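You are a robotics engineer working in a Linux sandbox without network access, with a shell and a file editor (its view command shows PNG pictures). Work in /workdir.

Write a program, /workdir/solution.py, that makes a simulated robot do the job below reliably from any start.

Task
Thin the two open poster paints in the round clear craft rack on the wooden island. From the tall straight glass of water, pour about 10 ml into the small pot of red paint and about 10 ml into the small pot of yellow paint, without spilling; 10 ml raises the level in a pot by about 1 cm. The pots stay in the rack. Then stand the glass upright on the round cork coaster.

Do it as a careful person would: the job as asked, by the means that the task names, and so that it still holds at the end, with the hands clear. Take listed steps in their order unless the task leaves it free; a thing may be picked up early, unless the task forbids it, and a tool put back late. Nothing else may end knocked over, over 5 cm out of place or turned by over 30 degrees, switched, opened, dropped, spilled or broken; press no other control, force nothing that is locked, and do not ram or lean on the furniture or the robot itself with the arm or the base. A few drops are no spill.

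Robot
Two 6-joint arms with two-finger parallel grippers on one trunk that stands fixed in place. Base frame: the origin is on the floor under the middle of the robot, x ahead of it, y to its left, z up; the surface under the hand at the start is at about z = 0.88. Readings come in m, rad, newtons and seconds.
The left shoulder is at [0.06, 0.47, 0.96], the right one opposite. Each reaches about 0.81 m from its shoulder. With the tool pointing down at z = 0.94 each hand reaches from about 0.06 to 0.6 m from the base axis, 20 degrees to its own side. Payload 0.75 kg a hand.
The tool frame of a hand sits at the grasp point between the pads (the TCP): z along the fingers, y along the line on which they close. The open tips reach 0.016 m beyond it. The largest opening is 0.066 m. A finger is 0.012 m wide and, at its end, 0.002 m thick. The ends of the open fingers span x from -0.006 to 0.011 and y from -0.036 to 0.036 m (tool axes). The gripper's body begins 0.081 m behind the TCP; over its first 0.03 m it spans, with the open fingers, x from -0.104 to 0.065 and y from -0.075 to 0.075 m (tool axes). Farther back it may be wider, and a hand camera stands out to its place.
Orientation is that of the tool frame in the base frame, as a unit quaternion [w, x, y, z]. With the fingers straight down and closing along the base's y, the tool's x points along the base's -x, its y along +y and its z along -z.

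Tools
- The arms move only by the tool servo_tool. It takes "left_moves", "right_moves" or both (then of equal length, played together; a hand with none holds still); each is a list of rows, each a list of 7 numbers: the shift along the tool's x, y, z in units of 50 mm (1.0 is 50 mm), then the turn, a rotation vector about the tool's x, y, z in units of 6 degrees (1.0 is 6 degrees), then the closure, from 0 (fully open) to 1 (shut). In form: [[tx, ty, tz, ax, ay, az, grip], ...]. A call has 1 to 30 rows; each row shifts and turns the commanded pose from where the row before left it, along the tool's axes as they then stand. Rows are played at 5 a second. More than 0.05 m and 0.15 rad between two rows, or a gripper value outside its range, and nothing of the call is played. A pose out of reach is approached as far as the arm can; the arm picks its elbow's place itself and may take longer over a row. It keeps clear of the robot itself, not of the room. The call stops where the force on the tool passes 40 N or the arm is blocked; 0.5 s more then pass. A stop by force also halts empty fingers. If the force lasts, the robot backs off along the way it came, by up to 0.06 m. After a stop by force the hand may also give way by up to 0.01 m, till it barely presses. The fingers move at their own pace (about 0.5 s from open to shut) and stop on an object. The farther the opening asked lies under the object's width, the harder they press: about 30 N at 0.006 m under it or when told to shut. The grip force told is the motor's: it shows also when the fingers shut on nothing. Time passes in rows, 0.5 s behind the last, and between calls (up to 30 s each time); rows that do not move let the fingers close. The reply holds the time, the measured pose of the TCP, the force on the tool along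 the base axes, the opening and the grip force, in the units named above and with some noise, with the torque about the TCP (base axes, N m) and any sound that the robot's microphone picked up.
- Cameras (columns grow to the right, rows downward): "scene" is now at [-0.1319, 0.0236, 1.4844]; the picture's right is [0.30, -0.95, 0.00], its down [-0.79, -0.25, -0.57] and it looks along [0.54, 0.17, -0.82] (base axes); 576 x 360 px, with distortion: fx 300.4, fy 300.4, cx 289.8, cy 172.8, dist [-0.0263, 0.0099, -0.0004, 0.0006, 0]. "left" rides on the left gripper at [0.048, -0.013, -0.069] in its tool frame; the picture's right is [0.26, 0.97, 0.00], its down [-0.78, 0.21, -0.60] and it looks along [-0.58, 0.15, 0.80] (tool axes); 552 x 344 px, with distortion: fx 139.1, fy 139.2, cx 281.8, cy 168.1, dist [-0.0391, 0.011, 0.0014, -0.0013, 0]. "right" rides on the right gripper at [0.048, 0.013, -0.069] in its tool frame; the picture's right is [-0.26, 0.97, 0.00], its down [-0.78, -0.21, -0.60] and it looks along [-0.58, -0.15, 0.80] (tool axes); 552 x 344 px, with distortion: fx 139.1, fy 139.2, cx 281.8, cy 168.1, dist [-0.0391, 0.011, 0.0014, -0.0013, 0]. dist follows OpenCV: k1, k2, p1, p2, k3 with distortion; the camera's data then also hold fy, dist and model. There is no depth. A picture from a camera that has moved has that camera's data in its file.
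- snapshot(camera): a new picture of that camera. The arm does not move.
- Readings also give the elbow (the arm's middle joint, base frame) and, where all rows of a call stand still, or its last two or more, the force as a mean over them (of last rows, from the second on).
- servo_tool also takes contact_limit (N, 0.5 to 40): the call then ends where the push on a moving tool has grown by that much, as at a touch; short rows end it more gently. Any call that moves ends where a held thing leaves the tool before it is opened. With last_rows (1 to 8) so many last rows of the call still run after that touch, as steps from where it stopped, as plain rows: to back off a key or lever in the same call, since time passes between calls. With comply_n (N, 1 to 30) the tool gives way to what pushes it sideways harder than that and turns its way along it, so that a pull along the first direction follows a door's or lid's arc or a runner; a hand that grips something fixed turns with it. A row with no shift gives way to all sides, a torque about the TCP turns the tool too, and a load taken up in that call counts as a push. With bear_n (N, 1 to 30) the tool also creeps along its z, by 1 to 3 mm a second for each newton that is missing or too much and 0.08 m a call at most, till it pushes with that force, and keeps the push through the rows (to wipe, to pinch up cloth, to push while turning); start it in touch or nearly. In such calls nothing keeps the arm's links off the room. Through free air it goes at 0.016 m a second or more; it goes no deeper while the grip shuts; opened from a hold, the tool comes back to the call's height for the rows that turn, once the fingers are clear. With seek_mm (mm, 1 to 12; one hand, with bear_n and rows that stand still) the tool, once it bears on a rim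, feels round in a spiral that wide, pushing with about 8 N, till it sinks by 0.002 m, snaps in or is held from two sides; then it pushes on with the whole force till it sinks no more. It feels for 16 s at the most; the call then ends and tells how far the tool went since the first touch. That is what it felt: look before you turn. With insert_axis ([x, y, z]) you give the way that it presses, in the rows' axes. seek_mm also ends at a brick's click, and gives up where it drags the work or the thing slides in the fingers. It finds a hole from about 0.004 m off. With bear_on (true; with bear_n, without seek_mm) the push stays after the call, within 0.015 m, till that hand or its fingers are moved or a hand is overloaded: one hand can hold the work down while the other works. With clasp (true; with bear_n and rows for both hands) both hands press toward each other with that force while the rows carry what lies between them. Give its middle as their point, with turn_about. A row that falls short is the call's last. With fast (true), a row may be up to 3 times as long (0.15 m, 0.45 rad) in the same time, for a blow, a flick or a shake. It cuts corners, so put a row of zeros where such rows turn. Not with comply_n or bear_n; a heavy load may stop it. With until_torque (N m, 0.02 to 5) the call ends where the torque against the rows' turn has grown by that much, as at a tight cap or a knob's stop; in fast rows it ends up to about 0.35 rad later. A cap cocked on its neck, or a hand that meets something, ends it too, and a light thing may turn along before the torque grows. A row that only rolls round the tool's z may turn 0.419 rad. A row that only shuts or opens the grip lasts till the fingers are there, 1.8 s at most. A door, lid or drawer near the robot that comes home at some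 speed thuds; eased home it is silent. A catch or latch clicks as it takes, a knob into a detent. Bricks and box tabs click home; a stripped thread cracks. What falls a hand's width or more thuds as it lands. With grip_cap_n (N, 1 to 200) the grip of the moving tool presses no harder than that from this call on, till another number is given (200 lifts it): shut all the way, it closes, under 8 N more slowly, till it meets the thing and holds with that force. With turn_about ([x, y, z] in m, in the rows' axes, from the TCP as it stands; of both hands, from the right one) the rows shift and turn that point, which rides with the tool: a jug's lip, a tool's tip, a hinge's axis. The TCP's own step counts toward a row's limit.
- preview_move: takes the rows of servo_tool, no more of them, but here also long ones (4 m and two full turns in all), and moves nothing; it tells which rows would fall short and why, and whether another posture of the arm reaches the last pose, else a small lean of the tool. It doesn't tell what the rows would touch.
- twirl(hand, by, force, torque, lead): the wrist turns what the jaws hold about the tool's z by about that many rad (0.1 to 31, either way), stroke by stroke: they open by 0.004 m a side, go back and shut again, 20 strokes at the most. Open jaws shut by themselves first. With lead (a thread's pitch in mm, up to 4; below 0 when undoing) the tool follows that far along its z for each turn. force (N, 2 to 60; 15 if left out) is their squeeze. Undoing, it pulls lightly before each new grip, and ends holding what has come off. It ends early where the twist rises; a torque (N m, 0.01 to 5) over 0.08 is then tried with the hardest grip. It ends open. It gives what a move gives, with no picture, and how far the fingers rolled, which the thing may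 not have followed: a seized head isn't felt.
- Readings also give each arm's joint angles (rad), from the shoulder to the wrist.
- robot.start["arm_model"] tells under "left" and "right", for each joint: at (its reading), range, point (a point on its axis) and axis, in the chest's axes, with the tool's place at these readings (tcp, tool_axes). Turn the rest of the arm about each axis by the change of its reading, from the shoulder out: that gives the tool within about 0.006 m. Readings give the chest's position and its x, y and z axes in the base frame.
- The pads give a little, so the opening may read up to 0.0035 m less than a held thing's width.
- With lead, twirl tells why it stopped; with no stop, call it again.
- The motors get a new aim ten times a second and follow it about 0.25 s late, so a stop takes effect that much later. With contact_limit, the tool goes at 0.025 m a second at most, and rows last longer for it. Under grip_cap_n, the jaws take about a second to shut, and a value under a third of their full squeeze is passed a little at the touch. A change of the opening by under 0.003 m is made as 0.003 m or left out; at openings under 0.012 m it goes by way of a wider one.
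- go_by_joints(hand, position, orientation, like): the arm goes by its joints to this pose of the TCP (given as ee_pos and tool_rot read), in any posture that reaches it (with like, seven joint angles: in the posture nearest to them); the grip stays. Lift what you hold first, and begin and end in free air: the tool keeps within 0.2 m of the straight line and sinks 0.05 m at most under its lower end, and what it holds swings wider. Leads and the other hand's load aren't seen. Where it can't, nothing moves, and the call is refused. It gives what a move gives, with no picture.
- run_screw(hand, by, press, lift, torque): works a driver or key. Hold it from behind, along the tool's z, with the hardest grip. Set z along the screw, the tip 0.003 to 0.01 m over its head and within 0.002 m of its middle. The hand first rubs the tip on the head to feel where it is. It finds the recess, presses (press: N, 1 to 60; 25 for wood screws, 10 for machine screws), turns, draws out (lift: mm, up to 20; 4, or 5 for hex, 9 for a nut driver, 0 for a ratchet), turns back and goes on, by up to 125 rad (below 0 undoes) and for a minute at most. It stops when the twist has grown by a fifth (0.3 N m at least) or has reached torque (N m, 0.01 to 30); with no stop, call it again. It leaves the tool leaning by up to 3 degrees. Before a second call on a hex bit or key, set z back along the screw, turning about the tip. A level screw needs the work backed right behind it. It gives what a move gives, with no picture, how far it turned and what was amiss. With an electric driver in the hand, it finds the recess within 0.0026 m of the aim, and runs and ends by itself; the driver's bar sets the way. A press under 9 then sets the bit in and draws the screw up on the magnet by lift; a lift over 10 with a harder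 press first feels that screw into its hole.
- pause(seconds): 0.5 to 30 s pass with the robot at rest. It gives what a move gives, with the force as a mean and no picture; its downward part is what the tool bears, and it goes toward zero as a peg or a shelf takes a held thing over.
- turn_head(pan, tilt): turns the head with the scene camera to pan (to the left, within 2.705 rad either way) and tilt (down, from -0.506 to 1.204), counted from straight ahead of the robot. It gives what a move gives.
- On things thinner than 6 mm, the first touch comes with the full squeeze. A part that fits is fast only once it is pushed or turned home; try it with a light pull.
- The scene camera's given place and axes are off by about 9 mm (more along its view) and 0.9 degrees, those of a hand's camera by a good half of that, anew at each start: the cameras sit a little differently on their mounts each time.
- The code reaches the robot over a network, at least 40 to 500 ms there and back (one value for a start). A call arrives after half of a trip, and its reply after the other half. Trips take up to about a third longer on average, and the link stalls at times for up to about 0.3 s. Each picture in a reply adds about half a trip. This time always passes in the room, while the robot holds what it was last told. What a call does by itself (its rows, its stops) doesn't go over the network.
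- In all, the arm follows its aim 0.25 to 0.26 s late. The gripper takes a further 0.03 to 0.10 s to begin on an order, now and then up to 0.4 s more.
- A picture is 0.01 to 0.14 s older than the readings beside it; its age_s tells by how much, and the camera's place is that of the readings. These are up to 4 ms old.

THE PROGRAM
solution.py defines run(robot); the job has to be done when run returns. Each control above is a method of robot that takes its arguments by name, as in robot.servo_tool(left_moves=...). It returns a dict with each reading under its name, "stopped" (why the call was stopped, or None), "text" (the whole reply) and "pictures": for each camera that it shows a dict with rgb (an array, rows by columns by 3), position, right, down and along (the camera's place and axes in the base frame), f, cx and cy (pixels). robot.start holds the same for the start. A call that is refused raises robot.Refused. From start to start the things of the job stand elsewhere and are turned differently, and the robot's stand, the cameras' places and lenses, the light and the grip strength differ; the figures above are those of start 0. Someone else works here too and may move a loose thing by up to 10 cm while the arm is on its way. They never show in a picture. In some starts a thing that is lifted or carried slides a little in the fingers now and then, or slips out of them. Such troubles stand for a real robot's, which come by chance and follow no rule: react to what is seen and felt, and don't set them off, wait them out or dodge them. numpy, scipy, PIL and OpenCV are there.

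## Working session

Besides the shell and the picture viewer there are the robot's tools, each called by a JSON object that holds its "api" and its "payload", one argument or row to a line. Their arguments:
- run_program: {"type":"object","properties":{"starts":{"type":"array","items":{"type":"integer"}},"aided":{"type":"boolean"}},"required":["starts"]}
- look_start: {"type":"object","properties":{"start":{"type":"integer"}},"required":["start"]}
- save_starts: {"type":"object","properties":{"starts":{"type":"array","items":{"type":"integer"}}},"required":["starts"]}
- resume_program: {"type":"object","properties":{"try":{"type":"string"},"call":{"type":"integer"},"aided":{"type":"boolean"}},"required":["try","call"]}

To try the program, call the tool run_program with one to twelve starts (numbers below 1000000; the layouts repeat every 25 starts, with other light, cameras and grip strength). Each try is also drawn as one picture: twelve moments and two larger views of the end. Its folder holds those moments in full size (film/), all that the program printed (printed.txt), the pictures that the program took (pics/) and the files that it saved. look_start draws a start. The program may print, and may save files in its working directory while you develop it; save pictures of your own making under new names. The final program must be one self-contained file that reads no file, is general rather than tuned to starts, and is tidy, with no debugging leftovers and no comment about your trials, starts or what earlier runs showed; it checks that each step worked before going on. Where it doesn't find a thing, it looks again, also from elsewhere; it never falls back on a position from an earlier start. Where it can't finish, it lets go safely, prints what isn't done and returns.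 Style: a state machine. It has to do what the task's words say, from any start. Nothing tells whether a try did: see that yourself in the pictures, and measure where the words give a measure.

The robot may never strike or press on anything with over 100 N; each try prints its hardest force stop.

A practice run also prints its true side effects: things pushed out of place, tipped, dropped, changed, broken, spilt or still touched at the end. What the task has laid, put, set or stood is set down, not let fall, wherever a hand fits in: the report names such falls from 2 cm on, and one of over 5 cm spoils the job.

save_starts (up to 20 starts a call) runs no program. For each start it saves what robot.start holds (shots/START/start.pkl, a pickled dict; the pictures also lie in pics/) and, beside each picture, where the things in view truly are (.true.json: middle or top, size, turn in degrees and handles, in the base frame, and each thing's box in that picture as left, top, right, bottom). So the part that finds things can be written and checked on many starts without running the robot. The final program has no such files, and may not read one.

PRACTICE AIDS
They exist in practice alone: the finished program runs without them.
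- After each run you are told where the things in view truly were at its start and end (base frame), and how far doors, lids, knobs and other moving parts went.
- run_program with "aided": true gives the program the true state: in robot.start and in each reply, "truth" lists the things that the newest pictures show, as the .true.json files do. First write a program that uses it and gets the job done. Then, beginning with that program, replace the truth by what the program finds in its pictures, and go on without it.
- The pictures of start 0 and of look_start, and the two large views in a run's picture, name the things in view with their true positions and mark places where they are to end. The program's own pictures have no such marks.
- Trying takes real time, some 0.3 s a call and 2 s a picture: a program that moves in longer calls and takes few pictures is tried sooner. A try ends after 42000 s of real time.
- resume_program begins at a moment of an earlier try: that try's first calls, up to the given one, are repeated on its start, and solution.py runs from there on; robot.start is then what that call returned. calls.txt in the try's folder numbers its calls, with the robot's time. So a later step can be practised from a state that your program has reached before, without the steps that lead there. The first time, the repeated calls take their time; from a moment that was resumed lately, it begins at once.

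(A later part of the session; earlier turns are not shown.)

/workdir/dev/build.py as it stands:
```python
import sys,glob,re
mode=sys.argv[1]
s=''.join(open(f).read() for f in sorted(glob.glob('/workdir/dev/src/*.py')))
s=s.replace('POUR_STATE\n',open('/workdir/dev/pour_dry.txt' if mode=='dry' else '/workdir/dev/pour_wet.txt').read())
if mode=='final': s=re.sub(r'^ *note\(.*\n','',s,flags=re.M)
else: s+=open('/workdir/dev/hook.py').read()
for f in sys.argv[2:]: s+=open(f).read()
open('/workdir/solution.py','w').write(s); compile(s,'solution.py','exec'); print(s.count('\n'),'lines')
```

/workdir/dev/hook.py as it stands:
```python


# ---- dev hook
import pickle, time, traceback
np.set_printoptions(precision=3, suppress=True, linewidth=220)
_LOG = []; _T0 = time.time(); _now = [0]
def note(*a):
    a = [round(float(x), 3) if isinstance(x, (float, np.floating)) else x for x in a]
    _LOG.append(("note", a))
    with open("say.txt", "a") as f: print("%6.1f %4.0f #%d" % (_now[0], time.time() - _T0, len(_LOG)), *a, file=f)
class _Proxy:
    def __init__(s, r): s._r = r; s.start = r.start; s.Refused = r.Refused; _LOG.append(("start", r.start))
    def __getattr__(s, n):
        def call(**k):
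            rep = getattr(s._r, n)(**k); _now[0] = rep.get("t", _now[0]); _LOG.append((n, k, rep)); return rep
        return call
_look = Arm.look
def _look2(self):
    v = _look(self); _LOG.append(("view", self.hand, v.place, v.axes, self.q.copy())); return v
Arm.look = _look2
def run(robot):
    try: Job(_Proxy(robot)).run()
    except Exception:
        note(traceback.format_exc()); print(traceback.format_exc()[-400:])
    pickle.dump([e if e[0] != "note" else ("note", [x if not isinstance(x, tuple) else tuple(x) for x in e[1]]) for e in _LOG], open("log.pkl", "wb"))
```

```bash
cd /workdir/dev; cat src/45_dose.py src/40_plan.py
```

```text
# ---------------------------------------------------------------- dosing, in millilitres

DOSE, PORTION, LEAST_PORTION = 9.7, 2.8, 1.0
ML_PER_RISE = 1e6 * np.pi * POT_BORE ** 2
TILT_PER_ML = 0.125 * DEG
REST_TILT, LAST_PEAK, LARGEST_STEP = 66.5 * DEG, 86 * DEG, 2.2 * DEG
GUESSES = 6000


def bell(x, width):
    return np.exp(-0.5 * (x / width) ** 2) / (2.5 * width)


class Dose:
    """How much water a pot has got, and how far to tip the glass for the next portion.

    A trickle scatters in drops, so the water goes in short gushes: the glass is tipped to a peak
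    and straight back. A gush grows with how far the peak lies beyond the tilt at which the glass
    begins to run. That tilt is unknown, and the pot's neck hides the last third of the rise, so
    many guesses are carried along and those that fit the pictures are kept (a particle filter).
    """

    def __init__(self, dry):
        self.dry, self.peak, self.rng = dry, 70.5 * DEG, np.random.default_rng(0)
        self.onset = (75 + self.noise(3.5)) * DEG
        self.gush = 2.6 * np.exp(self.noise(0.18))
        self.hidden_from = 6.3 + self.noise(0.8)
        self.amounts = np.zeros(GUESSES)

    def noise(self, width):
        return width * self.rng.normal(size=GUESSES)

    def given(self):
        return self.amounts.mean()

    def enough(self):
        return self.given() > DOSE - LEAST_PORTION

    def over(self):
        return self.enough() or self.peak > LAST_PEAK

    def portions(self, peak):
        beyond = np.maximum(peak - self.onset - TILT_PER_ML * self.amounts, 0)
        return self.gush * (beyond / (3 * DEG)) ** 1.7

    def unsettle(self, angle):
        """The glass has been moved, so its tilt is known less well than before."""
        self.onset = self.onset + self.noise(angle)

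    def read(self, level):
        """Keeps the guesses that fit a reading. A thin layer reads too high, and a hidden level shows a false edge or none."""
        amounts = self.amounts
        hidden = amounts > self.hidden_from
        edgeless = np.where(hidden, np.clip((amounts - 5) / 8, 0.05, 0.7), 0.01)
        if level.depth is None:
            fit = edgeless
        else:
            rise = ML_PER_RISE * (self.dry.depth - level.depth)
            film = 0.5 * np.minimum(amounts / 0.3, 1) * np.exp(-amounts / 2)
            true, false = bell(rise - amounts - film, np.where(amounts < 0.1, 0.35, 0.7)), bell(rise - np.clip(amounts - 2, 0, 5.5), 1.2)
            fit = (1 - edgeless) * (true + np.where(hidden, 0.7, 0.08) * (false - true)) + 0.004
        lighter = level.shade - self.dry.shade - 0.17 * np.maximum(amounts - 4.7, 0)
        fit = fit * (bell(lighter, np.interp(amounts, [3, 6], [0.1, 0.22])) + 0.03)
        kept = self.rng.choice(GUESSES, GUESSES, p=fit / fit.sum())
        self.onset, self.gush, self.hidden_from, self.amounts = (
            guesses[kept] for guesses in (self.onset, self.gush, self.hidden_from, amounts))

    def next_tilts(self):
        """The tilts, one for each row, that tip the next portion out. It is counted at once."""
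        missing = DOSE - self.given()
        wanted = missing / np.ceil(missing / PORTION)
        for self.peak in np.arange(self.peak + LARGEST_STEP, REST_TILT + DEG, -0.1 * DEG):
            portions = self.portions(self.peak)
            if portions.mean() < wanted and np.percentile(portions, 90) < wanted + 1:
                break
        self.unsettle(np.where(self.rng.random(GUESSES) < 0.03, 1.2, 0.07) * DEG)
        self.amounts = self.amounts + self.portions(self.peak + self.noise(0.2 * DEG)) * np.exp(self.noise(0.26))
        rising, falling = np.arange(self.peak, REST_TILT, -2.1 * DEG)[::-1], np.arange(self.peak, REST_TILT, -6 * DEG)
        return np.r_[rising, falling, REST_TILT]


# ---------------------------------------------------------------- planning

GRIP_PITCH, GRIP_UNDER_RIM, GRIP_DEPTH = 12 * DEG, 0.04, 0.003
POUR_TILT, READY_TILT, CARRY_TILT, HOVER_TILT = 77 * DEG, 62 * DEG, 58 * DEG, 55 * DEG
LIP_BACK = 0.006
HOVER_UP, LIFT, STAND_OFF = 0.12, 0.1, 0.07
ROUTE_MARGIN, MOST_TWIST, AXES_ERROR = 0.045, 0.4, 3 * DEG

Hold = namedtuple("Hold", "rim axis")
Hold.__doc__ = "The middle of the glass's rim and the glass's axis, in the tool's frame."
Stance = namedtuple("Stance", "azimuth flip before above score")
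Stance.__doc__ = "A way to take or set down the glass, with the postures at the stand-off and over the spot."
Pour = namedtuple("Pour", "azimuth spin height flip hover score")
Pour.__doc__ = "A way to pour: where the glass points, how it is spun on its axis, the lip's height over the pot."

_GRIP_AXES = side_grip_axes(0.0, GRIP_PITCH)
USUAL_HOLD = Hold(_GRIP_AXES.T @ [-GRIP_DEPTH, 0, GRIP_UNDER_RIM], _GRIP_AXES.T @ UP)


def slid(before, now):
    return norm(now.rim - before.rim) > 0.003 or angle_between(now.axis, before.axis) > 4 * DEG


def fit_to_carry(hold):
    return hold.rim @ hold.axis > 0.02


def fit_to_pour(hold):
    """Whether the glass still sits in the fingers nearly as it is meant to."""
    under_rim = hold.rim @ hold.axis
    return (angle_between(hold.axis, USUAL_HOLD.axis) < 10 * DEG and 0.03 < under_rim < 0.052
            and norm(across(hold.rim, hold.axis) - across(USUAL_HOLD.rim, USUAL_HOLD.axis)) < 0.01)


def hand_points(hand, closed_by=0.0):
    """Points on the fingers, the gripper's body, the camera and its bracket, in the tool's frame."""
    fingers = ((16, -1, 9, 36), (5, -5, 11, 39), (-5, -9, 13, 43), (-20, -14, 17, 50), (-33, -19, 25, 56),
               (-45, -23, 24, 58), (-60, -20, 18, 58))
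    points = [(x, s * (y - closed_by), z) for z, x0, x1, y in fingers for x in (x0, x1) for s in (1, -1)]
    points += [(x, y, z) for x in (-17, 15) for y in (-75, 75) for z in (-72, -95)]
    points += [(x, 13 * SIDE[hand] + y, z) for x, z in ((52, -60), (63, -72)) for y in (-10, 10)]
    points += [(x, y, z) for x, z in ((-105, -108), (-99, -90), (-75, -130), (-60, -85)) for y in (-28, 0, 28)]
    return np.array(points) * 1e-3


def glass_points(hold):
    depths = (0.0, 0.012, 0.024, 0.036, 0.048, 0.06, 0.075, 0.1, GLASS_HEIGHT)
    return np.vstack([circle(hold.rim - d * hold.axis, hold.axis, GLASS_RADIUS, 20)[0] for d in depths])


def post_distance(points, centre, radius, top):
    """Distance from an upright cylinder that stands on the table."""
    out, over = norm(points[..., :2] - centre[:2]) - radius, points[..., 2] - top
    return np.hypot(np.maximum(out, 0), np.maximum(over, 0)) + np.minimum(np.maximum(out, over), 0)


class World:
    """Where the things were last seen. Pots are given by their mouths, the glass by its foot.

    The head's camera and each arm have errors of their own, so `shift` moves everything
    together to where a hand's camera finds one of the things.
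    """

    def __init__(self, pots, rack_yaw):
        self.pots, self.glass, self.coaster = pots, None, None
        self.rack_axes = about(2, rack_yaw)
        self.pivot = at_height(pots["yellow"] - self.rack_axes @ RACK_YELLOW, TABLE)
        self.offset = np.zeros(3)

    def shift(self, by):
        self.offset, self.pivot = self.offset + by, self.pivot + by
        self.pots = {colour: pot + by for colour, pot in self.pots.items()}
        self.glass, self.coaster = (None if thing is None else thing + by for thing in (self.glass, self.coaster))

    def distance(self, points, without=()):
        """Distance from the nearest obstacle. What lies beyond the things of the job counts as one."""
        points = points - self.offset[2] * UP
        x, y, z = np.moveaxis(points, -1, 0)
        far = 0.1 + max(thing[0] for thing in (self.pivot, self.glass, self.coaster) if thing is not None)
        before_divider = RACK_DIVIDER - (points - self.pivot) @ self.rack_axes[:, 0]
        parts = [z - TABLE,
                 np.maximum(z - TRUNK_TOP, x - self.offset[0] - TRUNK_FRONT),
                 np.maximum(z - LOOSE_LID_TOP, self.pivot[1] + RACK_RADIUS + 0.02 - y),
                 np.maximum(z - TALL_THINGS_TOP, far - x),
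                 post_distance(points, self.pivot, RACK_RADIUS, RACK_FRONT_TOP),
                 np.maximum(post_distance(points, self.pivot, RACK_RADIUS, RACK_WALL_TOP), before_divider),
                 np.maximum(post_distance(points, self.pivot, RACK_RADIUS + 0.004, RACK_CONTENTS_TOP),
                            before_divider + 0.01)]
        parts += [post_distance(points, self.pivot + self.rack_axes @ lid, POT_RADIUS, LID_TOP) for lid in RACK_LIDS]
        parts += [post_distance(points, pot, POT_BORE, POT_TOP) for colour, pot in self.pots.items()
                  if colour not in without]
        if self.glass is not None and "glass" not in without:
            parts.append(post_distance(points, self.glass, GLASS_RADIUS, TABLE + GLASS_HEIGHT))
        return np.min(parts, 0)

    def clearance(self, hand, q, hold=None, without=()):
        """Least distance of the arm, and of the glass if it is held, from the obstacles."""
        place, axes, wrist, elbow = forward(hand, q)
        points = hand_points(hand) if hold is None else np.vstack([hand_points(hand, 3), glass_points(hold)])
        tool = self.distance(place[..., None, :] + points @ np.swapaxes(axes, -1, -2), without) - AXES_ERROR * norm(points)
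        spine = [wrist + f * (place - wrist) for f in (0.35, 0.18)]
        spine += [wrist + f * (elbow - wrist) for f in (0.0, 0.15, 0.3, 0.5, 0.75)]
        return np.minimum(tool.min(-1), self.distance(np.stack(spine, -2), without).min(-1) - 0.04)


def glass_frame(hold):
    """Axes of the held glass in the tool's frame: z along the glass, x the way the fingers point."""
    ahead = unit(across(UP, hold.axis))
    return np.column_stack([ahead, np.cross(hold.axis, ahead), hold.axis])


def standing_pose(hold, foot, azimuth):
    """Tool pose that has the held glass upright with its foot at a given place."""
    axes = about(2, azimuth) @ glass_frame(hold).T
    return foot + GLASS_HEIGHT * UP - axes @ hold.rim, axes


def stand_off(place, azimuth, distance):
    """A place on the slightly falling line along which the fingers come to the glass."""
    return place + distance * (0.45 * UP - heading(azimuth))


def pouring_pose(hold, mouth, azimuth, spin, height, up=UP):
    """Tool pose that has the glass at the tilt for pouring, its lip over the near half of a pot's mouth."""
    swing = turn_onto(UP, up) @ about(2, azimuth)
    tipped = swing @ about(1, POUR_TILT)
    rim = mouth + np.multiply.outer(height, up) - LIP_BACK * swing[..., 0] - GLASS_RADIUS * tipped[..., 0]
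    axes = tipped @ about(2, spin) @ glass_frame(hold).T
    return rim - axes @ hold.rim, axes


def tilt_of(hold, axes, up=UP):
    return angle_between(axes @ hold.axis, up)


def twist_of(hold, axes):
    """The share of the glass's weight that tries to swing it about the line between the pads."""
    return np.abs((np.cross(axes @ hold.axis, UP) * axes[..., 1]).sum(-1))


def roll_for(hold, axes, tilt, up=UP):
    """The least roll about the tool's z that gives the glass a tilt."""
    a, u = hold.axis, up @ axes
    rolled = np.arctan2(u[..., 0] * a[1] - u[..., 1] * a[0], u[..., 0] * a[0] + u[..., 1] * a[1])
    cosine = (np.cos(tilt) - a[2] * u[..., 2]) / (norm(a[:2]) * norm(u[..., :2]))
    return np.sign(rolled) * np.arccos(np.clip(cosine, -1, 1)) - rolled


def tilted(hold, axes, tilt, up=UP):
    return axes @ about(2, roll_for(hold, axes, tilt, up))


def raised(hand, hold, place, axes, height):
    """A place on the way up from a pouring pose: straight up, then also back, which keeps the pot in the picture."""
    if height <= 0.02:
        return place + height * UP
    back = 0.5 * unit(across(axes[..., 2], UP)) + 0.3 * unit(across(axes @ hold.axis, UP))
    return drawn_in(hand, place + height * UP - (height - 0.02) * back, axes)


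def past_finger(hand, place, axes, point):
    """How far a point lies on the open side of the lower finger's edge, as the hand's camera sees it."""
    eye, local = camera_place(hand), np.einsum("...i,...ij->...j", point - place, axes)
    local[..., 1], side = np.abs(local[..., 1]), np.sign(local[..., 1:2])
    eye = eye * np.concatenate([np.ones_like(side), side, np.ones_like(side)], -1)
    return ((local - eye) * unit(np.cross([0.024, 0.055, -0.045] - eye, [0.009, 0.033, 0.016] - eye))).sum(-1)


def plan_pours(world, hand, hold, colour):
    """The ways in which a hand can pour into a pot, the best first. The camera, which sits off centre, is on the low side."""
    spins, heights = SIDE[hand] * np.arange(70, 91, 5) * DEG, np.arange(0.012, 0.031, 0.003)
    azimuth, spin, height, flip = grid(np.arange(-120, 121, 4) * DEG, spins, heights, (1, -1)).T
    mouth = world.pots[colour]
    place, axes = pouring_pose(hold, mouth, azimuth, spin, height)
    poses = ((0, READY_TILT), (0, POUR_TILT), (0, POUR_TILT + 4 * DEG), (0.04, READY_TILT), (HOVER_UP, HOVER_TILT))
    q, spare = inverse(hand, np.stack([raised(hand, hold, place, axes, rise) for rise, _ in poses]),
                       np.stack([tilted(hold, axes, tilt) for _, tilt in poses]), flip)
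    shown = past_finger(hand, place, tilted(hold, axes, READY_TILT), mouth)
    usable = np.flatnonzero(handy(q, spare).all(0) & (np.abs(q - q[0]) < 1).all((0, 2)) & (shown > 0.008))
    q, spare, place, axes, shown = q[:, usable], spare[0, usable], place[usable], axes[usable], shown[usable]
    room = world.clearance(hand, q, hold, without=(colour, "glass"))
    room = np.minimum(room[:4].min(0), room[4] - 0.02)
    score = (np.minimum(room, 0.003) - 0.4 * (height[usable] - 0.012) + 0.007 - 0.008 * twist_of(hold, axes)
             - 0.3 * np.maximum(0.018 - shown, 0) - 0.1 * np.maximum(0.06 - spare, 0)
             - 0.1 * np.maximum(outreach(q[0])[1] - 0.63, 0) - 0.005 * np.maximum(0.6 - np.abs(q[0, :, 4]), 0))
    ways = [Pour(azimuth[i], spin[i], height[i], flip[i], hover, s)
            for i, hover, s, r in zip(usable, q[4], score, room) if r > 0]
    return sorted(ways, key=lambda way: -way.score)


def plan_stances(world, hand, hold, foot):
    """The ways in which a hand can take the glass from a spot or set it down there, the best first."""
    azimuth, flip = grid(np.arange(-120, 121, 5) * DEG, (1, -1)).T
    place, axes = standing_pose(hold, foot, azimuth)
    places = np.stack([place, stand_off(place, azimuth, STAND_OFF), place + LIFT * UP])
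    q, spare = inverse(hand, places, np.stack([axes] * 3), flip)
    usable = np.flatnonzero(handy(q, spare).all(0) & (np.abs(q - q[0]) < 1).all((0, 2)))
    room = world.clearance(hand, q[:, usable], without=("glass",)).min(0) + 0.005
    score = (np.minimum(room, 0.024) + 0.3 * np.clip(room - 0.024, 0, 0.02) - 0.02 * np.maximum(0.6 - np.abs(q[0, usable, 4]), 0)
             - 0.1 * np.maximum(0.06 - spare[0, usable], 0))
    ways = [Stance(azimuth[i], flip[i], q[1, i], q[2, i], s) for i, s, r in zip(usable, score, room) if r > 0.006]
    return sorted(ways, key=lambda way: -way.score)


def effort(a, b):
    """How long the way between two postures is. Bending the wrist over to its other side counts extra."""
    return norm((a - b) * [1.5, 1.5, 1.0, 0.6, 0.8, 0.5]) + 1.0 * (a[..., 4] * b[..., 4] < 0)


def same_winding(a, b):
    """Whether the wrist gets from one posture to the other without turning the glass over."""
    return abs(a[3] + a[5] - b[3] - b[5]) < np.pi


def plan_route(worlds, hand, hold, start, goal):
    """Postures that lead from start to goal on straight lines in joint space, clear in each of the worlds, or None."""
    def room(q):
        return np.min([world.clearance(hand, q, hold) for world in worlds], 0)

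    ends = np.stack([start, goal])
    end_places, end_room = forward(hand, ends)[0], room(ends)
    if hold is not None:
        end_axes = forward(hand, ends)[1]
        most_tilt = max(CARRY_TILT, tilt_of(hold, end_axes).max() + DEG)
        most_twist = max(MOST_TWIST, twist_of(hold, end_axes).max() + 0.03)

    def free(a, b):
        a, b = np.broadcast_arrays(np.atleast_2d(a), np.atleast_2d(b))
        q = a[:, None] + np.linspace(0, 1, 22)[1:-1, None] * (b - a)[:, None]
        places, axes = forward(hand, q)[:2]
        ok = np.ones(len(q), bool)
        if hold is not None:
            ok = ((tilt_of(hold, axes) < most_tilt) & (twist_of(hold, axes) < most_twist)).all(1)
        near_ends = (end_room - 0.008 + 0.2 * norm(places[ok][:, :, None] - end_places)).min(-1)
        ok[ok] = (room(q[ok]) > np.minimum(near_ends, ROUTE_MARGIN)).all(1)
        return ok

    if free(start, goal)[0]:
        return [goal]
    rng = np.random.default_rng(0)
    for spread in (0.12, 0.25, 0.5):
        vias = start + rng.uniform(-0.1, 1.1, (1000, 1)) * (goal - start) + spread * rng.normal(size=(1000, 6))
        vias -= [0, 0.15, 0.1, 0, 0, 0]
        vias = vias[((vias > JOINT_LOW + 0.15) & (vias < JOINT_HIGH - 0.15)).all(1)
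                    & (vias[:, 2] > 0.95) & (vias[:, 2] < 2.5) & (np.abs(vias[:, 4]) > 0.25)]
        if hold is not None:
            axes = forward(hand, vias)[1]
            vias = vias[(tilt_of(hold, axes) < most_tilt) & (twist_of(hold, axes) < most_twist)]
        vias = vias[room(vias) > ROUTE_MARGIN]
        vias = vias[np.argsort(effort(start, vias) + effort(vias, goal))[:100]]
        out, home = free(start, vias), free(vias, goal)
        if (out & home).any():
            return [vias[out & home][0], goal]
        for via in vias[out][:6]:
            onward = vias[home][free(via, vias[home])]
            if len(onward):
                return [via, onward[0], goal]
    return None
```

```bash
cd /workdir/dev; cat src/30_vision.py src/32_close.py
```

```text
# ---------------------------------------------------------------- cameras

def sample(image, uv):
    """Values of a picture at fractional pixel places."""
    if image.ndim == 3:
        return np.stack([sample(image[..., c], uv) for c in range(image.shape[2])], -1)
    return map_coordinates(image, [uv[..., 1], uv[..., 0]], order=1, mode="nearest")


def smooth(image, sigma):
    return cv2.GaussianBlur(image.astype(np.float32), (0, 0), sigma)


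def peaks(profiles, offsets):
    """Place and height of the highest point of each profile, finer than the samples."""
    i = np.clip(profiles.argmax(1), 1, len(offsets) - 2)
    a, b, c = (profiles[np.arange(len(profiles)), i + k] for k in (-1, 0, 1))
    fraction = np.clip(0.5 * (a - c) / np.minimum(a - 2 * b + c, -1e-9), -1, 1)
    return offsets[i] + (offsets[1] - offsets[0]) * fraction, b


class View:
    """A picture with its camera. The rows of `axes` are the picture's right, down and along."""

    def __init__(self, picture, place=None, axes=None, hidden=None):
        self.picture, self.rgb, self.hidden = picture, picture["rgb"], hidden
        self.place = np.array(picture["position"], float) if place is None else place
        self.axes = np.array([picture[k] for k in ("right", "down", "along")], float) if axes is None else axes

    def moved(self, shift, rotation):
        return View(self.picture, self.place + shift, self.axes @ turn(rotation).T)

    def behind(self, mask):
        return View(self.picture, self.place, self.axes, np.maximum(self.hidden, mask))

    def project(self, points):
        p = self.picture
        d = (points - self.place) @ self.axes.T
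        x, y = (np.clip(d[..., i] / np.maximum(d[..., 2], 1e-3), -2.5, 2.5) for i in (0, 1))
        k1, k2, p1, p2 = p["dist"][:4]
        r2 = x * x + y * y
        k = 1 + k1 * r2 + k2 * r2 * r2
        return np.stack([p["cx"] + p["f"] * (x * k + 2 * p1 * x * y + p2 * (r2 + 2 * x * x)),
                         p["cy"] + p["fy"] * (y * k + p1 * (r2 + 2 * y * y) + 2 * p2 * x * y)], -1)

    def shows(self, points, border=2):
        uv = self.project(points)
        inside = ((uv > border) & (uv < np.array(self.rgb.shape[1::-1]) - 1 - border)).all(-1)
        return inside if self.hidden is None else inside & (sample(self.hidden, uv) < 0.5)

    def read(self, image, points):
        return sample(image, self.project(points))

    def normals(self, points, tangents):
        """Pixel places of points on a curve, and the curve's normals in the picture."""
        uv = self.project(points)
        t = unit(self.project(points + 1e-4 * tangents) - uv)
        return uv, np.stack([t[..., 1], -t[..., 0]], -1)


def best_spot(score, centre, reach, step):
    """The spot on a level plane round `centre` that scores highest, searched coarsely and then finely."""
    for half, spacing in ((reach, step), (step, step / 4)):
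        dx, dy = (np.arange(-r, r + spacing / 2, spacing) for r in np.broadcast_to(half, 2))
        spots = centre + grid(dx, dy, [0.0])
        scores = np.concatenate([score(part) for part in np.array_split(spots, len(spots) // 2000 + 1)])
        centre = spots[scores.argmax()]
    return centre, scores.max()


def ring(radius, count=24):
    return circle(np.zeros(3), UP, radius, count)[0]


# ---------------------------------------------------------------- finding things on the table

WORK_MIDDLE, WORK_REACH = np.array([0.48, -0.05, TABLE]), (0.32, 0.48)


def paintness(rgb, colour):
    """How much each pixel has the colour of a paint, from 0 to 1."""
    r, g, b = np.moveaxis(rgb.astype(np.float32), -1, 0)
    excess = r - g - np.maximum(g - b, 0) if colour == "red" else g - b - 1.5 * np.abs(0.86 * r - g)
    return np.clip(excess / (r + 15), 0, 1)


def paleness(view, centre=WORK_MIDDLE, reach=0.3):
    """How much paler than the table's wood each pixel is: about 0 for wood, 0.5 for cork, 1 for grey."""
    r, g, b = np.moveaxis(smooth(view.rgb, 0.7) + 6, -1, 0)
    blueness = np.log(b / r)
    spots = centre + grid(*[np.linspace(-reach, reach, 40)] * 2, [0.0])
    values = view.read(blueness, spots[view.shows(spots)])
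    wood = np.median(values[values < np.percentile(values, 10) + 0.35])
    return (blueness - wood) / max(-wood, 0.5)


def find_pot(view, colour, centre, reach):
    paint = smooth(paintness(view.rgb, colour), 0.6)
    inside, outside = np.vstack([ring(0.016, 12), ring(0.008, 4)]), ring(0.027)
    outside = outside[outside @ unit(across(centre - view.place, UP)) > -0.01]
    spot, score = best_spot(lambda s: view.read(paint, s[:, None] + inside).mean(1)
                            - view.read(paint, s[:, None] + outside).mean(1),
                            at_height(centre, POT_TOP - 0.004), reach, 0.006)
    return at_height(spot, POT_TOP), score


def find_rack_yaw(view, yellow):
    """The rack's turn, from the white lids of the closed pots beside the yellow one, and how clearly they show."""
    rgb = smooth(view.rgb, 0.6)
    white = rgb.min(2) / np.percentile(rgb.min(2), 99)
    trials = grid(np.arange(-40, 40.1, 1) * DEG, *[np.arange(-0.003, 0.0031, 0.0015)] * 2)
    lids = (RACK_LIDS - RACK_YELLOW) @ np.swapaxes(about(2, trials[:, 0]), 1, 2) + at_height(yellow, LID_TOP)
    lids[..., :2] += trials[:, None, 1:]
    contrast = view.read(white, lids[:, :, None] + ring(0.0165)) - view.read(white, lids[:, :, None] + ring(0.0225))
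    scores = contrast.mean((1, 2))
    return trials[scores.argmax(), 0], scores.max()


def find_rack(view):
    """The mouths of the two open pots and the rack's turn, or None."""
    red, red_score = find_pot(view, "red", WORK_MIDDLE, WORK_REACH)
    yellow, yellow_score = find_pot(view, "yellow", red, 0.18)
    if min(red_score, yellow_score) < 0.2 or not 0.1 < norm(red - yellow) < 0.18:
        return None
    yaw, lid_score = find_rack_yaw(view, yellow)
    note("rack", red_score, yellow_score, lid_score, yaw)
    return ({"red": red, "yellow": yellow}, yaw) if lid_score > 0.1 else None


def find_glass(view, pivot):
    """The foot of the standing glass, known by the grey water low down and the dark line of its rim, and a score."""
    pale = np.clip(paleness(view) / 0.5, 0, 1)
    light = np.log(smooth(view.rgb.mean(2), 0.6) + 20)
    rim, tangents = circle(GLASS_HEIGHT * UP, UP, RIM_RADIUS, 20)
    arc = heading(np.linspace(-1.2, 1.2, 5))

    def zone(feet, radius, low, high):
        """Paleness on the near arc, the two sides and the far arc of a piece of upright cylinder."""
        away = unit(across(feet - view.place, UP))
        frames = np.stack([away, np.cross(UP, away), np.broadcast_to(UP, away.shape)], 1)
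        side = np.outer(np.linspace(0.008, 0.04, 5), UP)
        outline = np.vstack([low * UP - radius * arc, side + [0, radius, 0], side - [0, radius, 0],
                             high * UP + radius * arc])
        return view.read(pale, feet[:, None] + outline @ frames).reshape(len(feet), 4, -1).mean(2)

    def rim_line(feet):
        uv, n = view.normals(feet[:, None] + rim, tangents)
        flanks = np.minimum(sample(light, uv + 2 * n), sample(light, uv - 2 * n))
        return np.tanh((flanks - sample(light, uv)) / 0.06).mean(1)

    def score(feet):
        inside, outside = zone(feet, 0.022, 0.008, 0.038), zone(feet, 0.038, 0.0, 0.06)
        scores = 0.5 * (inside.mean(1) + inside.min(1)) - outside.mean(1)
        scores *= view.shows(feet + 0.03 * UP) & (norm((feet - pivot)[:, :2]) > RACK_RADIUS + 0.02)
        likely = scores > 0.25
        lines = [rim_line(feet[likely] + shift) for shift in grid(*[(-0.002, 0.002)] * 2, (-0.006, 0, 0.006))]
        scores[likely] += 0.3 * np.max(lines, 0)
        return scores

    return best_spot(score, WORK_MIDDLE, WORK_REACH, 0.005)


def water_shows(view, rim, axis):
    """Whether there is grey water where a glass with this rim would have it."""
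    points = circle(rim - (GLASS_HEIGHT - 0.03) * axis, axis, 0.015, 12)[0]
    return np.median(view.read(paleness(view, at_height(rim, TABLE)), points)) > 0.25


def find_coaster(view, pivot):
    """The middle of the coaster's top, a disc of cork with wood round it, and the share of its edge that shows."""
    pale = smooth(paleness(view), 0.7)
    cork = np.clip(pale / 0.25, 0, 1) * np.clip((0.85 - pale) / 0.2, 0, 1)
    wood = np.clip(1 - pale / 0.25, 0, 1)

    def score(spots):
        middle, edge, beyond = (spots[:, None] + ring(r, 32) for r in (0.03, 0.046, 0.055))
        fits = view.read(cork, edge) * view.read(wood, beyond) * (1 - view.read(wood, middle))
        share = ((fits - view.read(wood, edge)) * (view.shows(beyond) & view.shows(edge))).mean(1)
        return share * (norm((spots - pivot)[:, :2]) > RACK_RADIUS + 0.02)

    return best_spot(score, at_height(WORK_MIDDLE, COASTER_TOP), WORK_REACH, 0.006)


def bare_spots(view):
    """Places where the table is bare wood all round a standing glass."""
    wood = paleness(view) < 0.2
    spots = grid(np.arange(0.2, 0.66, 0.02), np.arange(-0.36, 0.3, 0.02), [TABLE])
    around = np.vstack([ring(0.02, 6), ring(0.04, 12), ring(0.06), [[-0.085, 0, 0]]])
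    points = spots[:, None] + around
    return spots[((view.read(wood.astype(np.float32), points) > 0.5) & view.shows(points)).all(1)]


# ---------------------------------------------------------------- measuring with a hand's camera

def camera_place(hand):
    """About where a hand's camera sits in the tool's frame."""
    return np.array([0.048, 0.013 * SIDE[hand], -0.069])


def finger_edges():
    """Points on those edges of the open fingers that the camera sees, and their tangents, in the tool's frame."""
    root, tip, tip_top, tip_out, back = np.array([[-22.65, 38.8, -45], [-0.95, 33, 16.75], [8.65, 33, 16.75],
                                                  [8.65, 35.85, 16.75], [16.3, 50.75, -20]]) * 1e-3
    points, tangents = [], []
    for side in (1, -1):
        for a, b, shares in ((root, tip, np.linspace(0, 0.96, 24)), (tip, tip_top, np.linspace(0.3, 0.7, 6)),
                             (tip_out, back, np.linspace(0.1, 1, 12))):
            points.append((a + shares[:, None] * (b - a)) * [1, side, 1])
            tangents.append(np.tile(side * unit(b - a) * [1, side, 1], (len(shares), 1)))
    return np.vstack(points), np.vstack(tangents)


def fit_mount(view):
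    """Corrects a view that is given in the tool's frame until the open fingers lie where the picture shows them."""
    bright = smooth(view.rgb.max(2), 0.7)
    light = np.log(bright + 20)
    points, tangents = finger_edges()
    shifts = grid(*[np.arange(-0.0144, 0.0145, 0.0012)] * 3)
    uv, n = view.normals(points[::2] - shifts[:, None], tangents[::2])
    contrast = np.clip(sample(light, uv + 2.5 * n) - sample(light, uv - 2.5 * n), -0.6, 0.6).mean(1)
    error = np.r_[shifts[contrast.argmax()] * 1e3, 0, 0, 0]

    def corrected(e):
        return view.moved(e[:3] * 1e-3, e[3:] * 1e-2)

    for width in (5, 3, 2):
        uv, n = corrected(error).normals(points, tangents)
        seen, strength = edges_along(bright, uv, n, width)
        error = least_squares(lambda e: np.r_[((corrected(e).project(points) - seen) * n).sum(1) * (strength > 12) / 0.3,
                                              e[:3] / 5, e[3:] / 0.6], error, loss="soft_l1").x
    return corrected(error)


def finger_mask(view):
    """The pixels that the fingers cover, for a view given in the tool's frame."""
    mask = np.zeros(view.rgb.shape[:2], np.uint8)
    outline = np.array([[-40, 43, -60], [-23, 35, -45], [-1, 29.5, 17], [9, 29.5, 17], [10, 36, 17], [26, 58, -45]])
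    for side in (1, -1):
        uv = view.project(outline * [1e-3, side * 1e-3, 1e-3])
        corners = [[side * 2000, uv[-1, 1]], [side * 2000, 2000], [uv[0, 0], 2000]]
        cv2.fillPoly(mask, [np.vstack([uv, corners]).astype(np.int32)], 1)
    return mask.astype(np.float32)


def edges_along(image, uv, normals, width, either_way=False):
    """Where the picture rises (or changes) most steeply along each normal, within a width in pixels, and by how much."""
    offsets = np.linspace(-width, width, 21)
    places, step = uv[:, None] + offsets[:, None] * normals[:, None], 0.75 * normals[:, None]
    rise = sample(image, places + step) - sample(image, places - step)
    offset, strength = peaks(np.abs(rise) if either_way else rise, offsets)
    return uv + offset[:, None] * normals, strength


class Edges:
    """Which way the edges and lines of a picture run, whether they are light or dark."""

    def __init__(self, view):
        gy, gx = np.gradient(np.log(smooth(view.rgb, 0.7) + 25), axis=(0, 1))
        energy = (gx * gx + gy * gy).mean(2) + 0.025 ** 2
        self.view, self.blurred = view, {}
        self.field = np.dstack([(gx * gx - gy * gy).mean(2) / energy, (2 * gx * gy).mean(2) / energy])

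    def agreement(self, points, tangents, blur):
        """From -1 to 1: how well the picture's edges run along curves, at each of their points."""
        if blur not in self.blurred:
            self.blurred[blur] = smooth(self.field, blur)
        uv, n = self.view.normals(points, tangents)
        a, b = np.moveaxis(sample(self.blurred[blur], uv), -1, 0)
        return a * (n[..., 0] ** 2 - n[..., 1] ** 2) + 2 * b * n[..., 0] * n[..., 1]


def glass_outline(eye, rims, axes, count):
    """Points and tangents of glasses seen from `eye`: 2 * count on the rim, then count on the sides."""
    rims, axes = rims[:, None], axes[:, None]
    towards = across(eye - rims, axes)
    e1, e2 = unit(towards), np.cross(axes, unit(towards))
    t = np.linspace(0, 2 * np.pi, 2 * count, endpoint=False)[:, None]
    rim, along = rims + RIM_RADIUS * (np.cos(t) * e1 + np.sin(t) * e2), np.cos(t) * e2 - np.sin(t) * e1
    rim += 0.0008 * np.tile([1, -1], count)[:, None] * unit(np.cross(along, rim - eye))
    graze = np.minimum(RIM_RADIUS / norm(towards), 0.99)[..., None]
    outward = graze * e1 + np.repeat([1, -1], count // 2)[:, None] * np.sqrt(1 - graze ** 2) * e2
    sides = rims + RIM_RADIUS * outward - np.tile(0.008 + 0.125 * np.linspace(0, 1, count // 2) ** 1.5, 2)[:, None] * axes
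    return np.concatenate([rim, sides], 1), np.concatenate([along, np.broadcast_to(axes, sides.shape)], 1)


def fit_glass(view, pose, reach, steps, spread, water_share):
    """The middle of the glass's rim, its axis, and how well the picture agrees with that outline.

    `pose` turns rows of numbers into rims and axes. The numbers are searched within `reach`
    in `steps` and then refined; `spread` tells how far from zero each is expected to lie.
    In an upright glass the water's surface, at whatever level fits best, counts with `water_share`.
    """
    edges, rng = Edges(view), np.random.default_rng(0)

    def agreement(rims, axes, blur, count):
        """A rim seen edge-on is a mere line, and to a camera that looks into the glass its sides do not show."""
        points, tangents = glass_outline(view.place, rims, axes, count)
        agree, sight = edges.agreement(points, tangents, blur), view.place - rims
        rim = agree[:, :2 * count].mean(1) * np.clip((unit(sight) * axes).sum(1) / 0.14, 0, 1)
        share = 0.35 * np.clip(2 * norm(across(sight, axes)) / GLASS_RADIUS - 2.2, 0, 1)
        scores = (1 - water_share) * ((1 - share) * rim + share * agree[:, 2 * count:].mean(1))
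        if water_share:
            likely, on_rim = np.argsort(-scores)[:400, None], np.arange(0, 2 * count, 2)
            surface = rims[likely] + (points[likely, on_rim] - rims[likely]) * WATER_RADIUS / RIM_RADIUS
            levels = [edges.agreement(surface - depth * axes[likely], tangents[likely, on_rim], blur).mean(1)
                      for depth in np.arange(*WATER_UNDER_RIM, 0.003 * blur)]
            scores[likely[:, 0]] += water_share * np.max(levels, 0)
        return scores

    def best(trials, blur, count, keep):
        parts = np.array_split(trials, len(trials) // 3000 + 1)
        scores = np.concatenate([agreement(*pose(part), blur, count) for part in parts])
        return trials[np.argsort(0.01 * ((trials / spread) ** 2).sum(1) - scores)[:keep]]

    trials = best(grid(*[np.arange(-(r // s), r // s + 1) * s for r, s in zip(reach, steps)]), 2.5, 14, 40)
    for k, (blur, keep) in enumerate(((2.0, 30), (1.5, 20), (1.2, 15), (1.2, 10), (1.2, 10), (1.2, 10))):
        trials = np.repeat(trials, 400 // len(trials), 0)
        trials = best(trials + 0.5 * 0.7 ** k * np.array(steps) * rng.normal(size=trials.shape), blur, 32, keep)
    rims, axes = pose(np.median(trials, 0)[None])
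    return rims[0], axes[0], agreement(rims, axes, 1.2, 32)[0]


def fit_standing_glass(view, rim, axis, reach, lean=6.5 * DEG):
    ahead = unit(across(rim - view.place, UP))
    frame, step = np.array([ahead, np.cross(UP, ahead), UP]), 0.025 * norm(rim - view.place)
    within = (reach, reach, min(reach, 0.02), lean, lean)
    return fit_glass(view, lambda x: (rim + x[:, :3] @ frame, unit(axis + x[:, 3:] @ frame[:2])),
                     within, (1.6 * step, step, step, 3 * DEG, 3 * DEG), within, water_share=0.25)


def fit_held_glass(view, rim, axis, share=1.0):
    """For a view in the tool's frame. Between the pads the glass can slide two ways and swing about their line."""
    def pose(x):
        axes = unit(about(1, x[:, 2]) @ axis + np.outer(x[:, 3], [0, 1, 0]))
        shifts = np.column_stack([np.zeros(len(x)), x[:, 4], x[:, 1]])
        return across(rim, axis) + (rim @ axis + x[:, :1]) * axes + shifts, axes

    return fit_glass(view, pose, share * np.array([0.024, 0.012, 48 * DEG, 0, 0]), (0.0015, 0.002, 2 * DEG, 1.5 * DEG, 0.001),
                     (0.015, 0.005, 30 * DEG, 2 * DEG, 0.0015), water_share=0.0)


def glass_mask(view, rim, axis):
    """The pixels that a glass covers."""
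    ends = np.vstack([circle(rim - depth * axis, axis, GLASS_RADIUS + 0.001, 24)[0] for depth in (0, GLASS_HEIGHT)])
    mask = np.zeros(view.rgb.shape[:2], np.uint8)
    cv2.fillConvexPoly(mask, cv2.convexHull(np.round(view.project(ends)).astype(np.int32)), 1)
    return mask.astype(np.float32)


def find_coaster_below(view, centre, reach):
    """The middle of the coaster from close by, and a score.

    It is found by the cork's speckles, which stand out against the wood's streaks, and then placed by its edge.
    """
    colours = np.log(smooth(view.rgb, 0.6) + 20)
    gy, gx = np.gradient(smooth(np.log(view.rgb.sum(2) + 40.0), 0.6))
    xx, xy, yy = (smooth(product, 1.4) for product in (gx * gx, gx * gy, gy * gy))
    speckle = 0.5 * np.log(np.maximum(xx + yy - np.hypot(xx - yy, 2 * xy), 1e-8))
    brown = (np.abs(paleness(view, centre) - 0.3) < 0.55).astype(np.float32)
    edges, (edge, tangents) = Edges(view), circle(np.zeros(3), UP, COASTER_RADIUS, 36)
    arcs = ring(COASTER_RADIUS, 96).reshape(16, 6, 3)

    def corkness(spots):
        middle, inner, on, outer = (spots[:, None] + share * edge for share in (0.65, 0.88, 1.0, 1.2))
        step = np.minimum(view.read(speckle, middle), view.read(speckle, inner)) - view.read(speckle, outer)
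        fits = view.read(brown, inner) * (np.tanh(step / 0.7) + 0.5 * edges.agreement(on, tangents, 1.2))
        seen = view.shows(inner) & view.shows(outer)
        return (fits * seen).sum(1) / (seen.sum(1) + 12)

    def contrast(spots):
        inner, outer = (view.read(colours, spots[:, None, None] + share * arcs).mean(2) for share in (0.968, 1.032))
        return np.tanh(norm(inner - outer) / 0.25).sum(1)

    spot, score = best_spot(corkness, centre, reach, 0.005)
    arcs = arcs[(view.shows(spot + 0.84 * arcs) & view.shows(spot + 1.16 * arcs)).all(1)]
    return (best_spot(contrast, spot, 0.018, 0.002)[0] if len(arcs) > 2 else spot), score


def table_margin(view, spot):
    """How far the table's wood reaches from a spot towards the robot, up to 0.08."""
    backs = np.arange(0, 0.081, 0.004)
    points = spot + grid(-backs, np.linspace(-0.1, 0.1, 41), [0.0]).reshape(len(backs), -1, 3)
    seen = view.shows(points)
    wood = (view.read(paleness(view, spot), points) < 0.55) & seen
    return backs[(wood.sum(1) + 1 < 0.25 * seen.sum(1)) | (backs == backs[-1])][0]


def pot_outline(eye, mouth, axis):
    """A pot as seen from `eye`: 46 points on its outline, 26 on the far and 10 on the near edge of its mouth, tangents, weights."""
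    height = (eye - mouth) @ axis
    towards = across(eye - mouth, axis)
    distance = norm(towards)

    def radial(angles):
        return np.outer(np.cos(angles), towards / distance) + np.outer(np.sin(angles), np.cross(axis, towards) / distance)

    angles = np.linspace(0.9, 2 * np.pi - 0.9, 36)
    bulge, slope = POT_RADIUS - POT_NECK, np.full(len(angles), 0.5)
    for _ in range(6):
        radius, drop = POT_NECK + bulge * np.cos(slope), POT_SHOULDER * (1 - np.sin(slope))
        slope = np.arctan2(POT_SHOULDER * np.maximum(radius - distance * np.cos(angles), 0), bulge * (height + drop))
    shoulder_points = radius[:, None] * radial(angles) - np.outer(drop, axis)
    shoulder_normals = unit(POT_SHOULDER * np.cos(slope)[:, None] * radial(angles) + np.outer(bulge * np.sin(slope), axis))
    sides = radial(np.repeat([1, -1], 5) * np.arccos(min(POT_RADIUS / distance, 1)))
    side_points = POT_RADIUS * sides - np.outer(np.tile(np.linspace(POT_SHOULDER, 0.03, 5), 2), axis)
    edge = radial(np.linspace(1.0, 2 * np.pi + 1.0, 36, endpoint=False))
    points = mouth + np.vstack([shoulder_points, side_points, POT_MOUTH * edge])
    tangents = np.vstack([np.cross(np.vstack([shoulder_normals, sides]), points[:46] - eye), np.cross(edge, axis)])
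    return points, unit(tangents), np.r_[slope > 0.02, np.ones(46)]


def fit_pot(view, colour, mouth, up, reach=0.0):
    """Middle of a pot's mouth, the pot's axis, and about the share of its outline in view that was found."""
    paint = smooth(paintness(view.rgb, colour), 0.6)
    light = np.log(smooth(view.rgb[..., 0], 0.6) + 15)
    outer, far, near = slice(0, 46), slice(46, 72), slice(72, None)

    def outline(middle, axis):
        points, tangents, weight = pot_outline(view.place, middle, axis)
        uv, n = view.normals(points, tangents)
        return points, uv, n * np.sign(((uv - view.project(middle)) * n).sum(1, keepdims=True)), weight

    expected = mouth
    for half in (reach, reach / 3, reach / 9) if reach else ():
        points, uv, n, weight = outline(mouth, up)
        shifts = grid(*[np.linspace(-half, half, 15)] * 2, np.linspace(-1, 1, 11) * min(half, 0.014))
        step = n * max(2.0, 30 * half / norm(mouth - view.place))
        uv = view.project(points + shifts[:, None])
        fits = np.hstack([sample(paint, uv[:, outer] - step[outer]) - sample(paint, uv[:, outer] + step[outer]),
                          np.tanh((sample(light, uv[:, far] + unit(n[far])) - sample(light, uv[:, far] - step[far])) / 0.4)])
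        fits = np.where(view.shows(points + shifts[:, None])[:, :far.stop], fits, 0.3) @ weight[:far.stop] / far.stop
        mouth = mouth + shifts[(fits - 0.04 * (norm(mouth + shifts - expected) / reach) ** 2).argmax()]

    def pose(x):
        return mouth + x[:3] * 1e-3, unit(up + np.r_[x[3:] * 1e-2, 0])

    def misses(x):
        return ((view.project(pot_outline(view.place, *pose(x))[0]) - seen) * n).sum(1)

    x = np.zeros(5)
    for width in (4, 2.5, 2):
        points, uv, n, weight = outline(*pose(x))
        seen, strength = edges_along(light, uv, n, width)
        seen[outer], strength[outer] = edges_along(-paint, uv[outer], n[outer], width)
        seen[near], strength[near] = edges_along(3 * light, uv[near], n[near], width + 1, either_way=True)
        weight = weight * (strength > 0.11) * view.shows(points, width)
        x = least_squares(lambda x: np.r_[misses(x) * weight / 0.4, x[2] / 6, x[3:] / 3], x, loss="soft_l1").x
    return (*pose(x), (weight @ (np.abs(misses(x)) < 1)) / (view.shows(points).sum() + 12))


Level = namedtuple("Level", "depth shade")
Level.__doc__ = "How far under a pot's mouth the dark band of its far wall ends, if it does, and how light that band is."


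def read_wall(view, mouth, up):
    """The level in a pot, or None if its far wall is hidden. The band ends at the liquid and pales as the pot fills."""
    sight = mouth - view.place
    ahead, angles = unit(across(sight, up)), np.linspace(-0.5, 0.5, 21)[:, None]
    under_neck = (POT_BORE - POT_MOUTH) * -(sight @ up) / (sight @ ahead + POT_MOUTH)
    depths = np.arange(under_neck - 0.0005, 0.0175, 0.0001)
    wall = mouth + POT_BORE * (np.cos(angles) * ahead + np.sin(angles) * np.cross(up, ahead))
    wall = wall[:, None] - depths[:, None] * up
    wall = wall[view.shows(wall[:, len(depths) // 3])]
    if len(wall) < 7:
        return None
    light = np.percentile(view.read(smooth(np.log(view.rgb.sum(2) + 40.0), 0.4), wall), 30, axis=0)
    shade = np.minimum.accumulate(light)
    ends = np.flatnonzero(light - shade > 0.12)
    return Level(depths[ends[0]], shade[ends[0]]) if len(ends) else Level(None, shade[-1])
```

```bash
cd /workdir/dev; python build.py wet
```

```text
1736 lines
```

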